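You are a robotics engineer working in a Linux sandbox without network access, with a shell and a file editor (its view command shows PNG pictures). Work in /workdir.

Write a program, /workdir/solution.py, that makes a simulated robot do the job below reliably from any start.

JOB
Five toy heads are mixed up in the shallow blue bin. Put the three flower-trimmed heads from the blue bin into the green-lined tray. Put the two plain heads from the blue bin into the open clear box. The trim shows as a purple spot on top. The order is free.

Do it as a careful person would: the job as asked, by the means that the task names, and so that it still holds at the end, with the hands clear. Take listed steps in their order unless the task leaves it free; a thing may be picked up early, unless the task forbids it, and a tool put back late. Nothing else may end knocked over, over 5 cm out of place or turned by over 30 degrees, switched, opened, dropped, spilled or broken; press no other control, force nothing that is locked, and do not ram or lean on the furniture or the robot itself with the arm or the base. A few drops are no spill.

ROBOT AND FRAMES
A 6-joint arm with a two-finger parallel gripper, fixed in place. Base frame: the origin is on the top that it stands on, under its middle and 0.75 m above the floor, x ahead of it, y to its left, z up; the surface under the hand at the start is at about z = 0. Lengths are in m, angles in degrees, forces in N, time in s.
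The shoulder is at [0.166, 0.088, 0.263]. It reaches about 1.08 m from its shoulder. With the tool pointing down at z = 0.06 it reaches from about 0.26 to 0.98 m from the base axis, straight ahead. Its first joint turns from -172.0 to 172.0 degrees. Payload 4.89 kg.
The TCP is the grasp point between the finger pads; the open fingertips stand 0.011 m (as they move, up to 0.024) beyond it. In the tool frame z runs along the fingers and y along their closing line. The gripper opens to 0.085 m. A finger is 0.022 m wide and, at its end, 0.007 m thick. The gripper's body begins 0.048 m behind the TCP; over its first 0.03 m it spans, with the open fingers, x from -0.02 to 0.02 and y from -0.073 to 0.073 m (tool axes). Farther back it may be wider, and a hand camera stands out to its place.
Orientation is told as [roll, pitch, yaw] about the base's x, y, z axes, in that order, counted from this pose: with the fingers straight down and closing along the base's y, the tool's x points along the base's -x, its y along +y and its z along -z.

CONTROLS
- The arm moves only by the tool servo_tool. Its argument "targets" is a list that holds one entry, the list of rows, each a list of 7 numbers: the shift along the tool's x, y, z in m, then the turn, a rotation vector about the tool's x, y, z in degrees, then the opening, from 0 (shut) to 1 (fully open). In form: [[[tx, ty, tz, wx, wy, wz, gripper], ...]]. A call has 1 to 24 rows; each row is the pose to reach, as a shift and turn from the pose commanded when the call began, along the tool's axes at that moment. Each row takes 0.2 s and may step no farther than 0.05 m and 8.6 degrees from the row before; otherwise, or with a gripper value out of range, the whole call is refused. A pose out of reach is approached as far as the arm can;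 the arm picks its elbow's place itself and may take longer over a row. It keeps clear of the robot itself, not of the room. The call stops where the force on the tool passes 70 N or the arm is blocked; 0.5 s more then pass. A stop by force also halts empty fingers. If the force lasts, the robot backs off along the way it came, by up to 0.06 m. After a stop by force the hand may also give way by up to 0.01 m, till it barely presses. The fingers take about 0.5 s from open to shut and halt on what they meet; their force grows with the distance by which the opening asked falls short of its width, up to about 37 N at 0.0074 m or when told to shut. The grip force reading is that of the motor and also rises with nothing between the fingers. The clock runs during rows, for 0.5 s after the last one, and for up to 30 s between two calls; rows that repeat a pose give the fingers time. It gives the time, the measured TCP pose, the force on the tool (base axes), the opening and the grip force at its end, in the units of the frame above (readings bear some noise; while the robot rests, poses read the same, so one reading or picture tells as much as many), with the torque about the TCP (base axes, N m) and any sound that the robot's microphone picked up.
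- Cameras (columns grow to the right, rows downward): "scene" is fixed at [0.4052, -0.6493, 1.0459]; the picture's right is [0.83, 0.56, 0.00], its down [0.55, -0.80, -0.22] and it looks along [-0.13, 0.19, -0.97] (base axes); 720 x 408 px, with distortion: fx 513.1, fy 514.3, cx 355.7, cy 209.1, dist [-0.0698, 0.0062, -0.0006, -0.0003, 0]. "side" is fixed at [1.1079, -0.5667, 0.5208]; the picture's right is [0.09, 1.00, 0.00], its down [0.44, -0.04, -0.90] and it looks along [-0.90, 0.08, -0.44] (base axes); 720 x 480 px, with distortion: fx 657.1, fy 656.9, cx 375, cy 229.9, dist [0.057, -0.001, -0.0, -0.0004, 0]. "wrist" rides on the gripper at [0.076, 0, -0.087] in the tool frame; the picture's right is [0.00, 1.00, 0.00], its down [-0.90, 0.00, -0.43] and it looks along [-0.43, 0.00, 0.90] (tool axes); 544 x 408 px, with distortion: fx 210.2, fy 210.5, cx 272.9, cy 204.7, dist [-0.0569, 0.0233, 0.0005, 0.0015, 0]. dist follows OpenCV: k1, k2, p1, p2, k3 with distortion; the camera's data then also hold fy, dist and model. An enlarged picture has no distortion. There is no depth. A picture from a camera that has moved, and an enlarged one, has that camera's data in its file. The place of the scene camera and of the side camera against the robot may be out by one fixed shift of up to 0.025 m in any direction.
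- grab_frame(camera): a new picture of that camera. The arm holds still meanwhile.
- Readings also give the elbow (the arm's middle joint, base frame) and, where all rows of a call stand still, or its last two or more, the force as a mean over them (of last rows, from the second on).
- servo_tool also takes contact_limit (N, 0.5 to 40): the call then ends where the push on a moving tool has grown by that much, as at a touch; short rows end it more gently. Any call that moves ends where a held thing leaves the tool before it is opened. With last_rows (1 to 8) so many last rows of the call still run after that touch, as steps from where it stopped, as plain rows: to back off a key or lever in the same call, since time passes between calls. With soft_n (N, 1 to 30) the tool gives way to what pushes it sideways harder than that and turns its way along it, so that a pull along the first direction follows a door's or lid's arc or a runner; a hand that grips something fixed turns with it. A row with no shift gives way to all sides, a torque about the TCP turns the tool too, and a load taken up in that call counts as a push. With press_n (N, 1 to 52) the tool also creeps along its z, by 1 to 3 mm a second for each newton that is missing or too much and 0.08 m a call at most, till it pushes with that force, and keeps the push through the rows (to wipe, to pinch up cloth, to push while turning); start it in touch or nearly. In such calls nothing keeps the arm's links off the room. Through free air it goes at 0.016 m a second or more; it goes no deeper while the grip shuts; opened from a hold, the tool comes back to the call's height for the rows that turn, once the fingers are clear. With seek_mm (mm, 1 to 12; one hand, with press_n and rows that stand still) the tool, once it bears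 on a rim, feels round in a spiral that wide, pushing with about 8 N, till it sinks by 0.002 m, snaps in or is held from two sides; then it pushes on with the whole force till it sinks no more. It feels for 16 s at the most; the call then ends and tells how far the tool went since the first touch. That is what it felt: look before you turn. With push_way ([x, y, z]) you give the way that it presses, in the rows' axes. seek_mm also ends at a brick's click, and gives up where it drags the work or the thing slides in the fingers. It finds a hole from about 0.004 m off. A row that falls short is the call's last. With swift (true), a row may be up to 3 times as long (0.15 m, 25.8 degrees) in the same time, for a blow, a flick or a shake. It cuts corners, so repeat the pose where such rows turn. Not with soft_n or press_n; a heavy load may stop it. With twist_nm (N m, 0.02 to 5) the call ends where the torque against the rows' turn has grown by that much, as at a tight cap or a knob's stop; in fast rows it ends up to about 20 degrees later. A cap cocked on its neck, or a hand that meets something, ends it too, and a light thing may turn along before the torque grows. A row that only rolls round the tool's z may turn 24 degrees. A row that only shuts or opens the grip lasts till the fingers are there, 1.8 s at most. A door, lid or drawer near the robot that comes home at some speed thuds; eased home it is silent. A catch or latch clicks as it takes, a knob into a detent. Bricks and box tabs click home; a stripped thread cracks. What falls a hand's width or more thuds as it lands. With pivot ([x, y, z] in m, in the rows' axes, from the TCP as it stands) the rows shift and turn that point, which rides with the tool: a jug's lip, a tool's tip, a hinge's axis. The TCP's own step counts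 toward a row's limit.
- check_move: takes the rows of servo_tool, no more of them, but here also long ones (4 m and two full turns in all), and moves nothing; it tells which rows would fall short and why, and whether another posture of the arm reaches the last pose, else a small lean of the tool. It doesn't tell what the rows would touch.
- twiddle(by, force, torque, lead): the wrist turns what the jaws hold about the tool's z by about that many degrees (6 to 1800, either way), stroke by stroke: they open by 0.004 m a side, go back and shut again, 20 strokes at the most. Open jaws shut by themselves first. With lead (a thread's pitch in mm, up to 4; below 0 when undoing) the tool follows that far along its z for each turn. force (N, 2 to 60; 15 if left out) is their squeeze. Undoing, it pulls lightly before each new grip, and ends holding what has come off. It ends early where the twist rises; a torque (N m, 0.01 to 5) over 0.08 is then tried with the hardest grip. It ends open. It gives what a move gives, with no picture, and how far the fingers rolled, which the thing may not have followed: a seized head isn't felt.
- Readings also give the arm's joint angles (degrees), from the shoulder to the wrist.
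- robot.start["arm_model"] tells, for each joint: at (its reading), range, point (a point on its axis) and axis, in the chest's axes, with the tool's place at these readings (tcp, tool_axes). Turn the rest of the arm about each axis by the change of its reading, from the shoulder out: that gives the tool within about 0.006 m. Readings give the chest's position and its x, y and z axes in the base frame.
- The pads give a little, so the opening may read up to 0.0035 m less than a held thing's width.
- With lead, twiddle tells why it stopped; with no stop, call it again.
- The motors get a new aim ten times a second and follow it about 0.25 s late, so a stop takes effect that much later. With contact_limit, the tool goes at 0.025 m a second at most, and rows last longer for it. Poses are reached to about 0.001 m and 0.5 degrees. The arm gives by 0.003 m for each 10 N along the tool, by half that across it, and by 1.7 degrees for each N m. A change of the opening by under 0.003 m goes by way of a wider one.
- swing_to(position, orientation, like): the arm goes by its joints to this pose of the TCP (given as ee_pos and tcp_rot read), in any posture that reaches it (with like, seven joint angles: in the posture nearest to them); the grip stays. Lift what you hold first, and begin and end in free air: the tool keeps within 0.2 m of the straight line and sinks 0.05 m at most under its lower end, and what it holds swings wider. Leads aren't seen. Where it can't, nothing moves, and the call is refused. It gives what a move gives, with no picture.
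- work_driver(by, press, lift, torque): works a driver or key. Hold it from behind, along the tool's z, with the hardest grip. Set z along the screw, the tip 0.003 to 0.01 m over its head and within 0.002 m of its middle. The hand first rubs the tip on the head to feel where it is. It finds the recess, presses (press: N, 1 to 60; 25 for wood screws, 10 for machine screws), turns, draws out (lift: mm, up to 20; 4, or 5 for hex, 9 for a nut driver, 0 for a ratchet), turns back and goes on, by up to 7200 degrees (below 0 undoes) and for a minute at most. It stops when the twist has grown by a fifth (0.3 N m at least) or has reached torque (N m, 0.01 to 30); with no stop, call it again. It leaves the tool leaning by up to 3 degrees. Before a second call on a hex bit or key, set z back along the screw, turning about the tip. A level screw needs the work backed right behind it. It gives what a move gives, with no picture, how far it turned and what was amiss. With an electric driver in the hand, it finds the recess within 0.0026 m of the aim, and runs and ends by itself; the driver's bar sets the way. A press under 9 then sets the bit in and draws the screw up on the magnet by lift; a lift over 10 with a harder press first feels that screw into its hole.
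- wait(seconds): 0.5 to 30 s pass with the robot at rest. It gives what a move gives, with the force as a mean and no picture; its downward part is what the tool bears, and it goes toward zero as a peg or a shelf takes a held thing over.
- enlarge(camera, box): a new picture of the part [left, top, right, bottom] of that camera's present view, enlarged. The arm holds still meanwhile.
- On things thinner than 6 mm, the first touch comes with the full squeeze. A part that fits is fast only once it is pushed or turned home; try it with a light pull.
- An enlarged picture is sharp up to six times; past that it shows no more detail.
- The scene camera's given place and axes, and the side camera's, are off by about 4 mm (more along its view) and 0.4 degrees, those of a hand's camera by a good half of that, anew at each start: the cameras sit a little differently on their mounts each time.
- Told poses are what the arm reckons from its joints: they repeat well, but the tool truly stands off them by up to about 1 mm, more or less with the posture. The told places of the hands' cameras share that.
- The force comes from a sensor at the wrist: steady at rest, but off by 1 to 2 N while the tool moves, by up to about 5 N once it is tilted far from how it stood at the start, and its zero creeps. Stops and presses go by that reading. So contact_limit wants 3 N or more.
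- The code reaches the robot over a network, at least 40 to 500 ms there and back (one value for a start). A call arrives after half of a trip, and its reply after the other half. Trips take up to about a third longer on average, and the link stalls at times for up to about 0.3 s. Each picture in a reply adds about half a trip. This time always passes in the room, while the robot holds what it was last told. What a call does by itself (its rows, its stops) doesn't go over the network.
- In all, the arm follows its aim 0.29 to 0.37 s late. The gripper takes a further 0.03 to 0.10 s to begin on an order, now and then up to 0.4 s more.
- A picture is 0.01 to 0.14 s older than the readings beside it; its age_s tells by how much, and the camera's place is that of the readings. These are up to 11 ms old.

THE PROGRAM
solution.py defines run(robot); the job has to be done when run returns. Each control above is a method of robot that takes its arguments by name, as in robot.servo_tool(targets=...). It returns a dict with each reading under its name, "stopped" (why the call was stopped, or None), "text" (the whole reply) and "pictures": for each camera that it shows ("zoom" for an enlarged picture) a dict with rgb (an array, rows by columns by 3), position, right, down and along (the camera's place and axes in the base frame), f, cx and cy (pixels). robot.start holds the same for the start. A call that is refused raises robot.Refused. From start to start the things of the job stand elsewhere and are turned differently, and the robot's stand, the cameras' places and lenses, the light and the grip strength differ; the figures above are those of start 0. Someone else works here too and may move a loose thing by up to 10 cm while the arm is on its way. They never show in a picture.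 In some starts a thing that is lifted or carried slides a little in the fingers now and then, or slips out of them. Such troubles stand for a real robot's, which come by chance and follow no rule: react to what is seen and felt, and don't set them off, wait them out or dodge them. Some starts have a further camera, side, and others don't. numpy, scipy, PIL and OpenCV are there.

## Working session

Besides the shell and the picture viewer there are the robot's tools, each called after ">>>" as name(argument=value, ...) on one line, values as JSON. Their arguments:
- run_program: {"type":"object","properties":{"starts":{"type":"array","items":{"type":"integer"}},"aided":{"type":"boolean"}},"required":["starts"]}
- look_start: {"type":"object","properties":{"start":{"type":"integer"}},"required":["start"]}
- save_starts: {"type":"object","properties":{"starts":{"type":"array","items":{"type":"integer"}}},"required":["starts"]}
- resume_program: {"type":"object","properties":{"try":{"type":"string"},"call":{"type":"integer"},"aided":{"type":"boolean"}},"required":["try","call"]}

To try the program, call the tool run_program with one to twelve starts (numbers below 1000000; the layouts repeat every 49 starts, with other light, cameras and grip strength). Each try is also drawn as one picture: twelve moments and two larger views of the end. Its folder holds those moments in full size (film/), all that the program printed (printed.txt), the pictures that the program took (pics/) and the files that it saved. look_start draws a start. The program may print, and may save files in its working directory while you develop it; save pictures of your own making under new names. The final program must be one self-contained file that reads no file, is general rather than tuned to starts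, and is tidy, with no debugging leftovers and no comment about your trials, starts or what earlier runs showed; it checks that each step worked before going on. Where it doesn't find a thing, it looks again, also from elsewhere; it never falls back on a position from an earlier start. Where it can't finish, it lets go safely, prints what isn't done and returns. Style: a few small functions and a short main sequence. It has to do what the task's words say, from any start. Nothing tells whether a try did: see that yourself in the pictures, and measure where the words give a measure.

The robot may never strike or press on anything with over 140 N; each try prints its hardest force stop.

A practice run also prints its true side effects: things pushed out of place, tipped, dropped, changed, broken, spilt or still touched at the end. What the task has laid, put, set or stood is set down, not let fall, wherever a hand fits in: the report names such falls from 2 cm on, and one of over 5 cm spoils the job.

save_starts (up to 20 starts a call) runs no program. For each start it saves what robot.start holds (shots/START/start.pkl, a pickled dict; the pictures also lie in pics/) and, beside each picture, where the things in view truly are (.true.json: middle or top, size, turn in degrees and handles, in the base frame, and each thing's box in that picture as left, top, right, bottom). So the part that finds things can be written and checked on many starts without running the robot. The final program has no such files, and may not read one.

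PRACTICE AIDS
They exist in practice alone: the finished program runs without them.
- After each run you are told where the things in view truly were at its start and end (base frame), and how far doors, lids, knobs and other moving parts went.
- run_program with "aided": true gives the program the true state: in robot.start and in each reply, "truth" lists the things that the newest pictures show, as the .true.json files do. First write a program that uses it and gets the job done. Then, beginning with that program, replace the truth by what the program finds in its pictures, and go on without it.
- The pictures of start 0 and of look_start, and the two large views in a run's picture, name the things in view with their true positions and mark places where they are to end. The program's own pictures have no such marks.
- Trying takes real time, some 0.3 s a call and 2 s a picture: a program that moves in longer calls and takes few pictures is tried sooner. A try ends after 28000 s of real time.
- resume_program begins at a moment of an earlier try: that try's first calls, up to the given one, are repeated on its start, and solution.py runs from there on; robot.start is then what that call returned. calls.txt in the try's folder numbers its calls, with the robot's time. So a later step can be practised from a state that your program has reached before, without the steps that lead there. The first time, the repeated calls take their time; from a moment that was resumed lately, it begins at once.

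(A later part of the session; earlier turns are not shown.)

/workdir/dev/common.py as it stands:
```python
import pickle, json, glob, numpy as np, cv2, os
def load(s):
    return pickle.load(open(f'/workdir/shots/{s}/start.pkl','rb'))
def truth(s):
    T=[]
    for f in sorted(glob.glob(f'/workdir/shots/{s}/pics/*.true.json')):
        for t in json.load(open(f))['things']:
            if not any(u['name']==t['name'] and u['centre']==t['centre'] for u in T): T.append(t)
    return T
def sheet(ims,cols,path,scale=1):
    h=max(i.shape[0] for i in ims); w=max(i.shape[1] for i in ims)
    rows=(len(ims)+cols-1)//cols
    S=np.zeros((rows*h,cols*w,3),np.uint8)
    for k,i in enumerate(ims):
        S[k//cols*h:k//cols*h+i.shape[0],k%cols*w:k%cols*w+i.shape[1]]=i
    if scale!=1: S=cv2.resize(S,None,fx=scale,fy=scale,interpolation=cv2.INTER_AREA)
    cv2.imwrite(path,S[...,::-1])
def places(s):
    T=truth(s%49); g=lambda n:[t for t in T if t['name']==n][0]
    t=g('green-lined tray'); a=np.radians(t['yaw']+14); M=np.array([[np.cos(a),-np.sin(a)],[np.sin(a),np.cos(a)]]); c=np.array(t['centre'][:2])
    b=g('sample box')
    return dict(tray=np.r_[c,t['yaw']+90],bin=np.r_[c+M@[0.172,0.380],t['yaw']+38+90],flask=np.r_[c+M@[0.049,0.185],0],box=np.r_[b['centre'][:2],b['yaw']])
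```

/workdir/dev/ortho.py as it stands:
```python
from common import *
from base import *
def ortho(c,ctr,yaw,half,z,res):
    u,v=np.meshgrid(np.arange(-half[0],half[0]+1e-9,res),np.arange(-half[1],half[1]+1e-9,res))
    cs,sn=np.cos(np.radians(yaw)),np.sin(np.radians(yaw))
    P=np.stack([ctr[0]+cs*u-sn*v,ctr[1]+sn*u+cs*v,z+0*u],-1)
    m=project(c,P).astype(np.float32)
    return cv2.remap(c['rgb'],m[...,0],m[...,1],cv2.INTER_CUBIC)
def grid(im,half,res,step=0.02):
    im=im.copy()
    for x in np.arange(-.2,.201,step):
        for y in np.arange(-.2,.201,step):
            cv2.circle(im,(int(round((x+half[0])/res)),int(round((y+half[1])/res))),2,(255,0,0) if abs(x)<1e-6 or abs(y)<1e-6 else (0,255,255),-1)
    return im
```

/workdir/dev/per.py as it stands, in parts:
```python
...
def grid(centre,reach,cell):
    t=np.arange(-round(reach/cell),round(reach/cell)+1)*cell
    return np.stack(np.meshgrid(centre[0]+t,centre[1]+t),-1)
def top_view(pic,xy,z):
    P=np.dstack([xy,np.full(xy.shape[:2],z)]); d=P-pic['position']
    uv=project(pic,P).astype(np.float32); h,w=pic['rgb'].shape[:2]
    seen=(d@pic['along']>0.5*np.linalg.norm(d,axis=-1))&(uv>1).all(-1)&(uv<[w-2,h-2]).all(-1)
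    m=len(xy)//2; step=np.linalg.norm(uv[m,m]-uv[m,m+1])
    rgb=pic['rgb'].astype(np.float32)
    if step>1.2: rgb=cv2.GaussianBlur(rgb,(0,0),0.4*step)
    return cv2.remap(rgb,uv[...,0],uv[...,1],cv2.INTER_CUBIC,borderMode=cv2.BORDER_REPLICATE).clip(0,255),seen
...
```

View /workdir/dev/d.png

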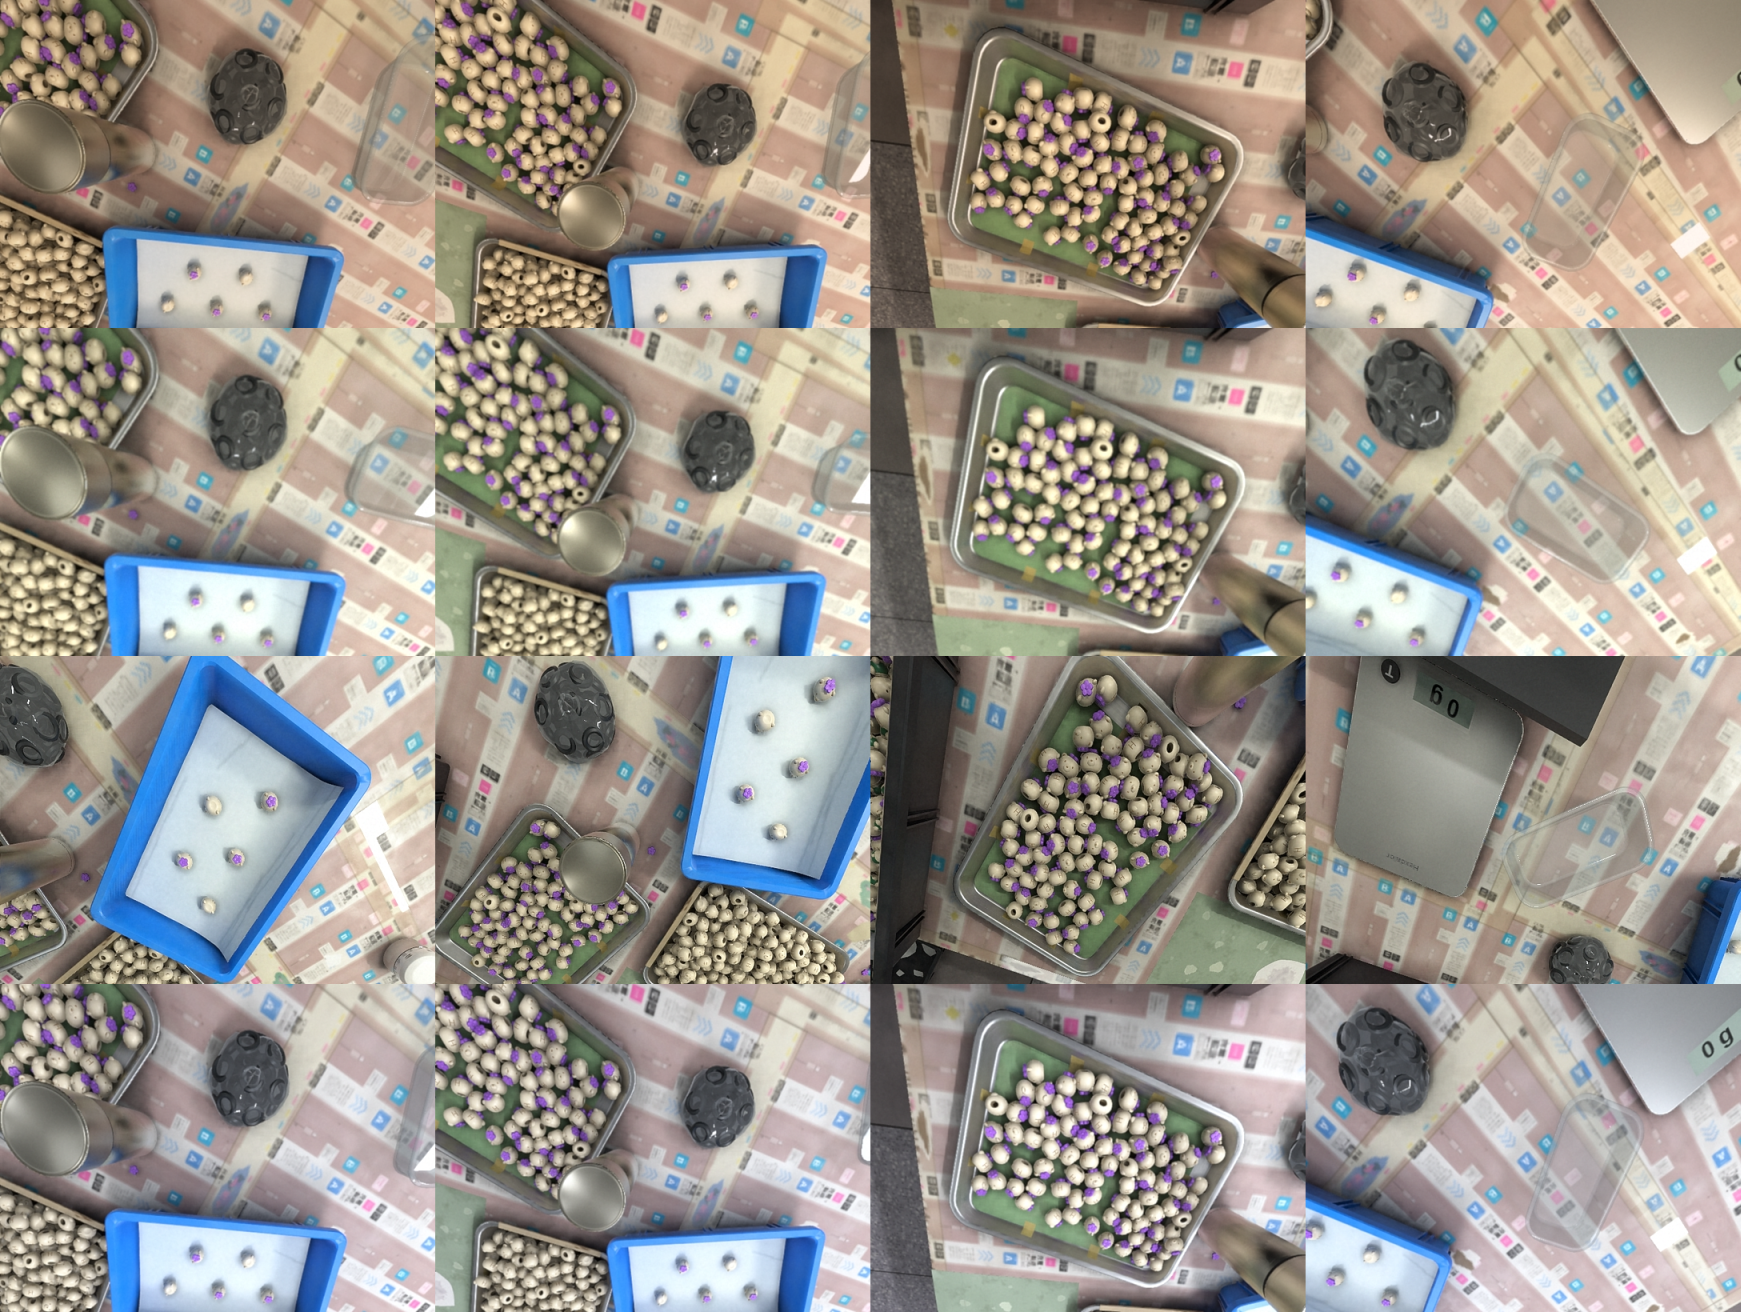

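```bash
cd /workdir/dev; cat > t3.py <<'E'
from common import *
from per import *
from ortho import ortho, grid as G
ims=[]
L=dict(pickle.load(open(f'../runs/005_start24/log.pkl','rb')))
ims.append(G(ortho(L['box0'],(0.06,-0.2),0,(0.2,0.14),0.1,0.0006),(0.2,0.14),0.0006))
ims.append(G(ortho(load(40)['pictures']['scene'],(0,0),0,(0.25,0.25),0.1,0.001),(0.25,0.25),0.001,0.05))
for s in (1,8):
    L=dict(pickle.load(open(f'../runs/005_start{s}/log.pkl','rb'))); T=places(s)
    ims.append(G(ortho(L['flask0'],T['flask'][:2],0,(0.05,0.045),0.22,0.0002),(0.05,0.045),0.0002,0.01))
sheet(ims,2,'d.png')
for s in range(0,49,2):
    pic=load(s)['pictures']['scene']; T=places(s)
    def ch(rgb): l=np.log(rgb+10); return l[...,0]-l[...,1], l[...,2]-l[...,1]
    rgb,seen=top_view(pic,grid(T['bin'][:2],0.5,0.003),0); r,b=ch(rgb[seen]); o='%2d all %.2f %.2f'%(s,np.median(r),np.median(b))
    rgb,seen=top_view(pic,grid(T['bin'][:2],0.05,0.002),0); r,b=ch(rgb[seen]); o+=' liner %.2f %.2f'%(np.median(r),np.median(b))
    rgb,seen=top_view(pic,grid(T['tray'][:2],0.085,0.002),0.01); r,b=ch(rgb[seen]); o+=' tray r '+str(np.percentile(r,[3,10,50,95]).round(2))+' b '+str(np.percentile(b,[3,10,50,95]).round(2))
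    print(o)
E
python3 t3.py
```

```text
 0 all 0.06 -0.10 liner -0.03 -0.04 tray r [-0.16 -0.12  0.08  0.3 ] b [-0.42 -0.36 -0.21  0.31]
 2 all 0.06 -0.07 liner -0.02 -0.00 tray r [-0.14 -0.09  0.08  0.27] b [-0.41 -0.33 -0.17  0.23]
 4 all 0.09 -0.07 liner -0.00 -0.01 tray r [-0.14 -0.1   0.11  0.32] b [-0.4  -0.33 -0.17  0.3 ]
 6 all 0.05 -0.07 liner -0.03 -0.00 tray r [-0.13 -0.03  0.08  0.27] b [-0.34 -0.3  -0.17  0.28]
 8 all 0.03 -0.07 liner -0.07 -0.00 tray r [-0.21 -0.18  0.04  0.28] b [-0.43 -0.33 -0.17  0.37]
10 all 0.07 -0.04 liner -0.01 0.01 tray r [-0.13 -0.03  0.09  0.28] b [-0.31 -0.26 -0.12  0.27]
12 all 0.04 -0.01 liner -0.06 0.06 tray r [-0.17 -0.08  0.06  0.23] b [-0.26 -0.23 -0.1   0.32]
14 all 0.05 -0.05 liner -0.04 0.01 tray r [-0.16 -0.1   0.07  0.26] b [-0.38 -0.3  -0.15  0.27]
16 all 0.04 -0.07 liner -0.05 0.00 tray r [-0.17 -0.12  0.06  0.25] b [-0.38 -0.32 -0.16  0.27]
18 all 0.06 -0.03 liner -0.02 0.02 tray r [-0.14 -0.05  0.09  0.28] b [-0.31 -0.26 -0.11  0.28]
20 all 0.09 -0.13 liner 0.00 -0.05 tray r [-0.12 -0.08  0.11  0.28] b [-0.49 -0.4  -0.22  0.12]
22 all 0.07 -0.05 liner -0.03 0.02 tray r [-0.15 -0.1   0.09  0.26] b [-0.34 -0.3  -0.15  0.24]
24 all 0.05 -0.07 liner -0.04 -0.01 tray r [-0.14 -0.08  0.08  0.3 ] b [-0.42 -0.33 -0.18  0.3 ]
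26 all 0.01 -0.02 liner -0.06 0.02 tray r [-0.2  -0.15  0.04  0.25] b [-0.3  -0.27 -0.13  0.38]
28 all 0.00 -0.02 liner -0.06 0.00 tray r [-0.21 -0.17  0.03  0.19] b [-0.3  -0.27 -0.13  0.29]
30 all 0.07 -0.07 liner -0.02 0.00 tray r [-0.14 -0.1   0.1   0.29] b [-0.36 -0.31 -0.16  0.28]
32 all 0.03 -0.02 liner -0.06 0.04 tray r [-0.17 -0.1   0.06  0.25] b [-0.31 -0.26 -0.12  0.34]
34 all 0.05 -0.06 liner -0.03 0.00 tray r [-0.16 -0.11  0.08  0.29] b [-0.41 -0.32 -0.16  0.28]
36 all 0.04 -0.04 liner -0.05 0.03 tray r [-0.16 -0.09  0.07  0.28] b [-0.33 -0.28 -0.14  0.32]
38 all -0.00 -0.01 liner -0.09 0.06 tray r [-0.21 -0.16  0.04  0.2 ] b [-0.28 -0.25 -0.12  0.32]
40 all 0.06 -0.09 liner -0.02 -0.03 tray r [-0.16 -0.12  0.08  0.31] b [-0.42 -0.35 -0.19  0.31]
42 all 0.07 -0.06 liner 0.00 0.00 tray r [-0.1   0.01  0.11  0.28] b [-0.33 -0.29 -0.15  0.23]
44 all 0.02 -0.05 liner -0.06 0.01 tray r [-0.16 -0.08  0.06  0.25] b [-0.34 -0.29 -0.16  0.31]
46 all 0.10 -0.11 liner 0.00 -0.03 tray r [-0.13 -0.09  0.12  0.33] b [-0.43 -0.37 -0.21  0.28]
48 all 0.03 -0.01 liner -0.07 0.06 tray r [-0.19 -0.16  0.05  0.22] b [-0.28 -0.25 -0.11  0.29]
```

View /workdir/dev/d.png

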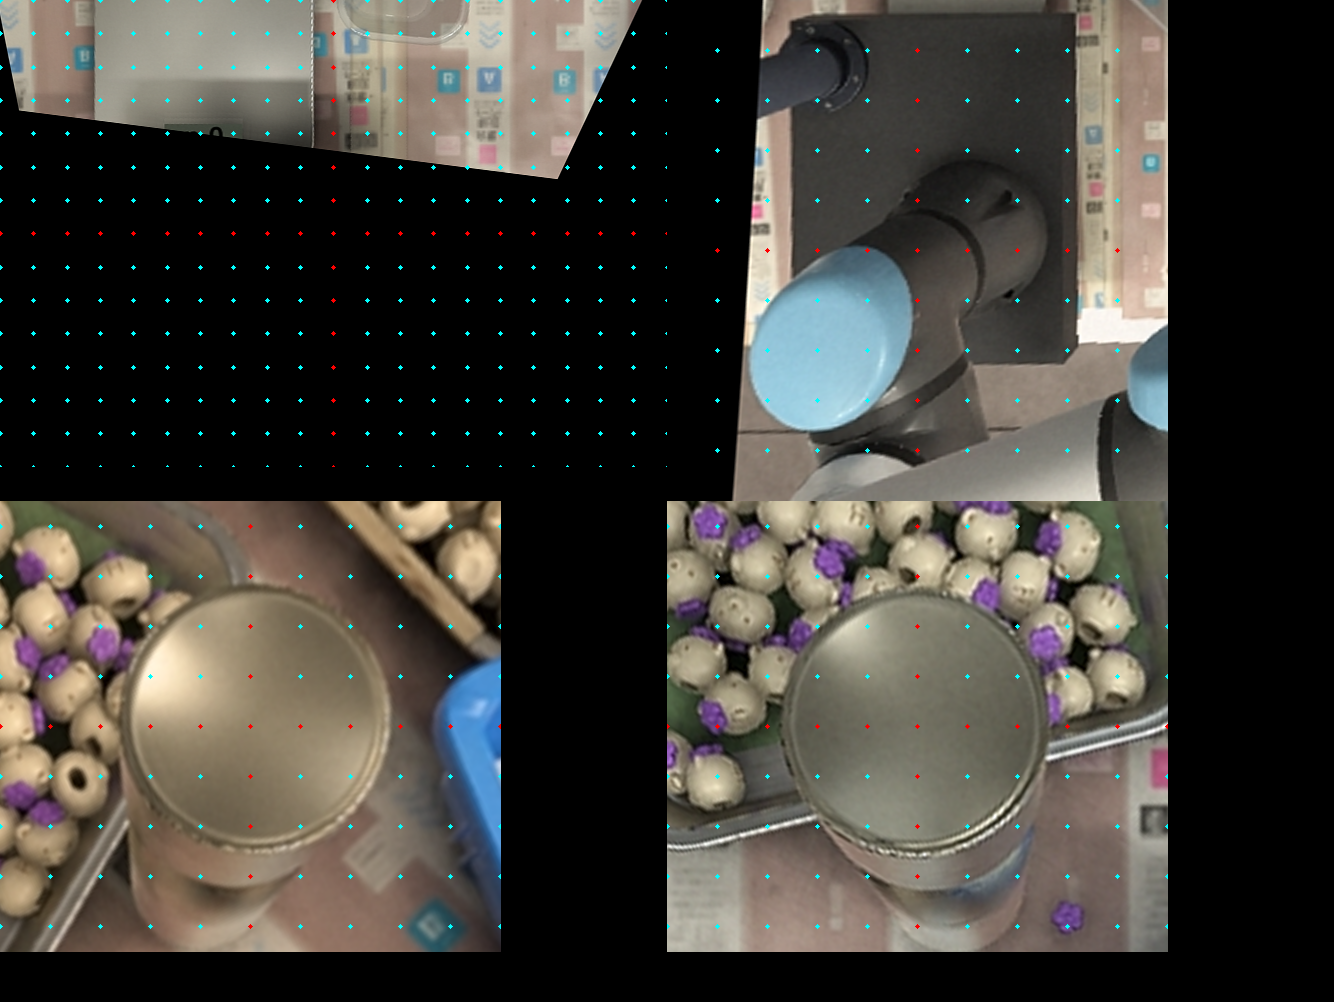

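```bash
cd /workdir; ls; ls dev; ls runs; cat dev/common.py dev/base.py dev/kin.py dev/per.py; cat solution.py
```

```text
dev
pics
runs
shots
solution.py
start0
base.py
common.py
d.png
e0.png
e2.png
g.png
kin.py
o.png
ortho.py
per.py
scene0.png
scene12.png
scene24.png
scene36.png
side.png
study.py
t1.py
t2.py
t3.py
wrist0.png
wrist12.png
wrist24.png
wrist36.png
004_start0
004_start2
005_start1
005_start12
005_start18
005_start21
005_start22
005_start24
005_start3
005_start4
005_start5
005_start6
005_start8
005_start9
import pickle, json, glob, numpy as np, cv2, os
def load(s):
    return pickle.load(open(f'/workdir/shots/{s}/start.pkl','rb'))
def truth(s):
    T=[]
    for f in sorted(glob.glob(f'/workdir/shots/{s}/pics/*.true.json')):
        for t in json.load(open(f))['things']:
            if not any(u['name']==t['name'] and u['centre']==t['centre'] for u in T): T.append(t)
    return T
def sheet(ims,cols,path,scale=1):
    h=max(i.shape[0] for i in ims); w=max(i.shape[1] for i in ims)
    rows=(len(ims)+cols-1)//cols
    S=np.zeros((rows*h,cols*w,3),np.uint8)
    for k,i in enumerate(ims):
        S[k//cols*h:k//cols*h+i.shape[0],k%cols*w:k%cols*w+i.shape[1]]=i
    if scale!=1: S=cv2.resize(S,None,fx=scale,fy=scale,interpolation=cv2.INTER_AREA)
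    cv2.imwrite(path,S[...,::-1])
def places(s):
    T=truth(s%49); g=lambda n:[t for t in T if t['name']==n][0]
    t=g('green-lined tray'); a=np.radians(t['yaw']+14); M=np.array([[np.cos(a),-np.sin(a)],[np.sin(a),np.cos(a)]]); c=np.array(t['centre'][:2])
    b=g('sample box')
    return dict(tray=np.r_[c,t['yaw']+90],bin=np.r_[c+M@[0.172,0.380],t['yaw']+38+90],flask=np.r_[c+M@[0.049,0.185],0],box=np.r_[b['centre'][:2],b['yaw']])
import pickle
import numpy as np, cv2
from scipy.spatial.transform import Rotation as Rot
DOWN = np.diag([-1.0, 1.0, -1.0])
def pose_of(r):
    return np.array(r['ee_pos'], float), Rot.from_euler('xyz', r['tcp_rot'], degrees=True).as_matrix() @ DOWN
def yawR(a): return Rot.from_euler('z', a, degrees=True).as_matrix() @ DOWN
def project(c, P):
    d = np.asarray(P, float) - c['position']
    z = d @ c['along']; x = d @ c['right'] / z; y = d @ c['down'] / z
    if c.get('dist') is not None:
        k1, k2, p1, p2, k3 = c['dist']; r = x*x+y*y; g = 1+r*(k1+r*(k2+r*k3))
        x, y = x*g+2*p1*x*y+p2*(r+2*x*x), y*g+p1*(r+2*y*y)+2*p2*x*y
    return np.stack([c['cx']+c['f']*x, c['cy']+c.get('fy', c['f'])*y], -1)
class A:
    def __init__(s, robot):
        s.r = robot; s.last = robot.start; s.g = 1.0; s.log = []
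    def go(s, p1, R1, g=None, step=0.04, **kw):
        if g is not None: s.g = g
        p0, R0 = pose_of(s.last)
        d = R0.T @ (np.array(p1) - p0); w = Rot.from_matrix(R0.T @ R1).as_rotvec(degrees=True)
        n = int(max(np.ceil(np.linalg.norm(d)/step), np.ceil(np.linalg.norm(w)/8), 1))
        if n > 24:
            s.go(p0+(np.array(p1)-p0)/2, R0 @ Rot.from_rotvec(w/2, degrees=True).as_matrix(), step=step)
            return s.go(p1, R1, step=step, **kw)
        rows = [[*(d*k/n), *(w*k/n), s.g] for k in range(1, n+1)]
        s.last = s.r.servo_tool(targets=[[list(map(float, r)) for r in rows]], **kw)
        print('go', np.round(p1, 4), '->', s.last['ee_pos'], s.last['tcp_rot'], s.last['joint angles'], s.last['stopped'], s.last['time_s'], list(s.last['pictures']))
        return s.last
    def zoom(s, cam, c, P, half, tag):
        u, v = project(c, P); h, w = c['rgb'].shape[:2]
        box = [int(max(0, u-half)), int(max(0, v-half*h/w)), int(min(w, u+half)), int(min(h, v+half*h/w))]
        z = s.r.enlarge(camera=cam, box=box)
        q = z['pictures']['zoom']
        print(tag, box, q['rgb'].shape, {k: v for k, v in q.items() if k != 'rgb'}, z.get('time_s'))
        s.log.append((tag, q)); return q
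    def grab(s, cam, tag):
        q = s.r.grab_frame(camera=cam)['pictures'][cam]; s.log.append((tag, q)); return q
    def save(s): pickle.dump(s.log, open('log.pkl', 'wb'))
import numpy as np
from scipy.spatial.transform import Rotation as Rot
DOWN = np.diag([-1.0, 1.0, -1.0])
UP=np.array([0,0,1.])
SH=np.array([0.06,0,0.263])
def unit(v): return v/np.linalg.norm(v,axis=-1,keepdims=True)
def ik(p,R):
    z=R[...,2]; w3=p-0.242*z; d=w3-SH
    rho=np.hypot(d[:,0],d[:,1]); j1=np.arctan2(d[:,1],d[:,0])-np.arcsin(np.clip(0.134/rho,-1,1))
    out=np.stack([np.cos(j1),np.sin(j1),0*j1],-1); left=np.cross(UP,out)
    e=unit(np.cross(z,left)); w2=w3-0.1*e; w1=w2-0.127*left
    a=((w1-SH)*out).sum(-1); b=w1[:,2]-SH[2]; L=np.hypot(a,b)
    c=(L*L-0.425**2-0.392**2)/(2*0.425*0.392); bend=np.arccos(np.clip(c,-1,1))
    rise=np.arctan2(b,a)+np.arctan2(0.392*np.sin(bend),0.425+0.392*np.cos(bend))
    el=SH+0.007*left+0.425*(np.cos(rise)[:,None]*out+np.sin(rise)[:,None]*UP)
    roll=np.arctan2((np.cross(e,-R[...,0])*z).sum(-1),-(e*R[...,0]).sum(-1))
    return dict(j1=np.degrees(j1),bend=np.degrees(bend),roll=np.degrees(roll),el=el,w1=w1,w2=w2,w3=w3,left=left,e=e,z=z,j2=90-np.degrees(rise))
def hand(g):
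    S=[]
    for sx in(-1,1):
        for sy in(-1,1):
            S+=[(sx*.007,sy*(g/2+.004),.019,.004),(sx*.005,sy*(g/2+.007),.003,.007),(sx*.008,sy*(g/2+.016),-.022,.013),(sx*.008,sy*(g/2+.024),-.045,.013),(sx*.008,sy*.055,-.07,.014)]
    S+=[(0,0,-.075,.03),(.08,0,-.097,.023),(.055,0,-.112,.012),(-.035,0,-.097,.026)]+[(0,0,z,.041) for z in(-.11,-.135,-.16,-.185)]
    return np.array(S)
def spheres(p,R,k,g):
    H=hand(g); P=[p[:,None]+np.einsum('nij,kj->nki',R,H[:,:3])]; r=[H[:,3]]
    for a,b,n,rad in((k['el'],k['w1'],14,.041),(k['w1']-.03*k['left'],k['w2'],6,.043),(k['w2']-.03*k['e'],k['w3'],5,.043),(k['w3']-.03*k['z'],k['w3']+.05*k['z'],4,.043)):
        t=np.linspace(0,1,n)[None,:,None]; P.append(a[:,None]*(1-t)+b[:,None]*t); r.append(np.full(n,rad))
    return np.concatenate(P,1),np.concatenate(r)
def cyl(P,c,r,top):
    a=np.linalg.norm(P[...,:2]-c,axis=-1)-r; b=P[...,2]-top
    return np.hypot(np.maximum(a,0),np.maximum(b,0))+np.minimum(np.maximum(a,b),0)
def walls(P,c,yaw,half,top,th):
    cs,sn=np.cos(np.radians(yaw)),np.sin(np.radians(yaw)); d=P[...,:2]-c
    u=np.abs(d[...,0]*cs+d[...,1]*sn)-half[0]; v=np.abs(-d[...,0]*sn+d[...,1]*cs)-half[1]
    a=np.abs(np.maximum(u,v)+th/2)-th/2; b=P[...,2]-top
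    return np.hypot(np.maximum(a,0),np.maximum(b,0))+np.minimum(np.maximum(a,b),0)
def orient(lean,az,tw):
    lean,az,tw=np.broadcast_arrays(lean,az,tw)
    return (Rot.from_euler('ZYZ',np.stack([az,-lean,tw],-1).reshape(-1,3),degrees=True).as_matrix()@DOWN)
import numpy as np, cv2
from base import project
from collections import namedtuple
Shape=namedtuple('Shape','half corner top bands')
BIN=Shape((0.1525,0.106),0.018,0.078,(0.0,))
TRAY=Shape((0.159,0.119),0.03,0.026,(0.0,0.005))
BOX=Shape((0.081,0.045),0.027,0.060,(0.0,0.005))
FLASK=Shape((0.0275,0.0275),0.0275,0.22,(0.0,))
def grid(centre,reach,cell):
    t=np.arange(-round(reach/cell),round(reach/cell)+1)*cell
    return np.stack(np.meshgrid(centre[0]+t,centre[1]+t),-1)
def top_view(pic,xy,z):
    P=np.dstack([xy,np.full(xy.shape[:2],z)]); d=P-pic['position']
    uv=project(pic,P).astype(np.float32); h,w=pic['rgb'].shape[:2]
    seen=(d@pic['along']>0.5*np.linalg.norm(d,axis=-1))&(uv>1).all(-1)&(uv<[w-2,h-2]).all(-1)
    m=len(xy)//2; step=np.linalg.norm(uv[m,m]-uv[m,m+1])
    rgb=pic['rgb'].astype(np.float32)
    if step>1.2: rgb=cv2.GaussianBlur(rgb,(0,0),0.4*step)
    return cv2.remap(rgb,uv[...,0],uv[...,1],cv2.INTER_CUBIC,borderMode=cv2.BORDER_REPLICATE).clip(0,255),seen
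def edge_field(rgb,seen,floor=0.012,sig=0.7):
    g=cv2.GaussianBlur(np.log(rgb+20),(0,0),sig)
    gy,gx=np.gradient(g,axis=(0,1))
    a,b,e=(gx*gx-gy*gy).mean(-1),(2*gx*gy).mean(-1),(gx*gx+gy*gy).mean(-1)
    return (np.dstack([a,b])/(e+floor**2)[...,None]*seen[...,None]).astype(np.float32)
def outline(shape,inset=0,n=240):
    hx,hy=np.subtract(shape.half,shape.corner); r=shape.corner-inset
    a=(np.arange(64)*2*np.pi/64); q=(np.arange(4)[:,None]*np.pi/2+np.linspace(0,np.pi/2,17)).ravel()
    sx=np.repeat([1,-1,-1,1],17); sy=np.repeat([1,1,-1,-1],17)
    P=np.c_[sx*hx+r*np.cos(q),sy*hy+r*np.sin(q),q]; P=np.r_[P,[P[0]+[0,0,2*np.pi]]]
    s=np.r_[0,np.cumsum(np.linalg.norm(np.diff(P[:,:2],axis=0),axis=1))]; t=np.linspace(0,s[-1],n,endpoint=False)
    return np.c_[[np.interp(t,s,P[:,i]) for i in range(3)]].T
def turn(yaw):
    c,s=np.cos(np.radians(yaw)),np.sin(np.radians(yaw)); return np.array([[c,-s],[s,c]])
def match(field,shape,cell,yaws):
    O=np.concatenate([outline(shape,b,600) for b in shape.bands]); m=int(np.hypot(*shape.half)/cell)+3
    pad=cv2.copyMakeBorder(field,m,m,m,m,cv2.BORDER_CONSTANT); out=[]
    for yaw in yaws:
        p=O[:,:2]@turn(yaw).T/cell+m; a=2*(O[:,2]+np.radians(yaw)); K=np.zeros((2*m+1,2*m+1,2),np.float32)
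        i=np.round(p).astype(int); np.add.at(K,(i[:,1],i[:,0]),np.c_[np.cos(a),np.sin(a)]/len(O))
        out.append(cv2.matchTemplate(pad,K,cv2.TM_CCORR))
    return np.array(out)
def peaks(S,xy,yaws,n,apart):
    best=S.max(0).copy(); arg=S.argmax(0); out=[]
    for _ in range(n):
        i=np.unravel_index(best.argmax(),best.shape); out.append((best[i],np.r_[xy[i],yaws[arg[i]]]))
        best[np.linalg.norm(xy-xy[i],axis=-1)<apart]=-9
    return out
import pickle
import numpy as np, cv2
from scipy.spatial.transform import Rotation as Rot
DOWN = np.diag([-1.0, 1.0, -1.0])
def pose_of(r):
    return np.array(r['ee_pos'], float), Rot.from_euler('xyz', r['tcp_rot'], degrees=True).as_matrix() @ DOWN
def yawR(a): return Rot.from_euler('z', a, degrees=True).as_matrix() @ DOWN
def project(c, P):
    d = np.asarray(P, float) - c['position']
    z = d @ c['along']; x = d @ c['right'] / z; y = d @ c['down'] / z
    if c.get('dist') is not None:
        k1, k2, p1, p2, k3 = c['dist']; r = x*x+y*y; g = 1+r*(k1+r*(k2+r*k3))
        x, y = x*g+2*p1*x*y+p2*(r+2*x*x), y*g+p1*(r+2*y*y)+2*p2*x*y
    return np.stack([c['cx']+c['f']*x, c['cy']+c.get('fy', c['f'])*y], -1)
class A:
    def __init__(s, robot):
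        s.r = robot; s.last = robot.start; s.g = 1.0; s.log = []
    def go(s, p1, R1, g=None, step=0.04, **kw):
        if g is not None: s.g = g
        p0, R0 = pose_of(s.last)
        d = R0.T @ (np.array(p1) - p0); w = Rot.from_matrix(R0.T @ R1).as_rotvec(degrees=True)
        n = int(max(np.ceil(np.linalg.norm(d)/step), np.ceil(np.linalg.norm(w)/8), 1))
        if n > 24:
            s.go(p0+(np.array(p1)-p0)/2, R0 @ Rot.from_rotvec(w/2, degrees=True).as_matrix(), step=step)
            return s.go(p1, R1, step=step, **kw)
        rows = [[*(d*k/n), *(w*k/n), s.g] for k in range(1, n+1)]
        s.last = s.r.servo_tool(targets=[[list(map(float, r)) for r in rows]], **kw)

        return s.last
    def zoom(s, cam, c, P, half, tag):
        u, v = project(c, P); h, w = c['rgb'].shape[:2]
        box = [int(max(0, u-half)), int(max(0, v-half*h/w)), int(min(w, u+half)), int(min(h, v+half*h/w))]
        z = s.r.enlarge(camera=cam, box=box)
        q = z['pictures']['zoom']
        print(tag, box, q['rgb'].shape, {k: v for k, v in q.items() if k != 'rgb'}, z.get('time_s'))
        s.log.append((tag, q)); return q
    def grab(s, cam, tag):
        q = s.r.grab_frame(camera=cam)['pictures'][cam]; s.log.append((tag, q)); return q
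    def save(s): pickle.dump(s.log, open('log.pkl', 'wb'))
def run(robot):
    a = A(robot); T = robot.start['truth']
    get = lambda n: [t for t in T if t['name'] == n][0]
    t = get('green-lined tray'); an = np.radians(t['yaw']+14); M = np.array([[np.cos(an), -np.sin(an)], [np.sin(an), np.cos(an)]])
    tray = np.array(t['centre'][:2]); b = tray+M@[0.172, 0.380]; fl = tray+M@[0.049, 0.185]; box = np.array(get('sample box')['centre'][:2])
    p, R = pose_of(robot.start)
    a.go([p[0], p[1], 0.36], R)
    def zoom(cam, box, tag):
        a.log.append((tag, robot.enlarge(camera=cam, box=box)['pictures']['zoom']))
    def over(c, z, side=0.0):
        d = c-[0.06, 0]; r = np.linalg.norm(d); ang = np.degrees(np.arctan2(d[1], d[0])); u = d/r
        xy = np.array([0.06, 0])+u*min(r+0.03, 0.83)+side*np.array([-u[1], u[0]])
        a.go([*xy, z], yawR(ang))
    def tiles(tag):
        for i, (l, tp) in enumerate([(0, 0), (360, 0), (0, 204), (360, 204)]):
            zoom('scene', [l, tp, l+360, tp+204], f'{tag}{i}')
    tiles('tileA')
    for name, c, z, side in (('bin', b, 0.33, 0), ('flask0', fl, 0.36, 0.05), ('flask1', fl, 0.36, -0.05), ('tray', tray, 0.30, 0), ('box0', box, 0.30, -0.06), ('box1', box, 0.30, 0.06)):
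        over(c, z, side)
        zoom('wrist', [116, 0, 428, 234], name)
        if name == 'tray': tiles('tileB')
    a.save()
    print([ (t['name'], t['centre']) for t in robot.grab_frame(camera='scene')['truth']][:7])
```

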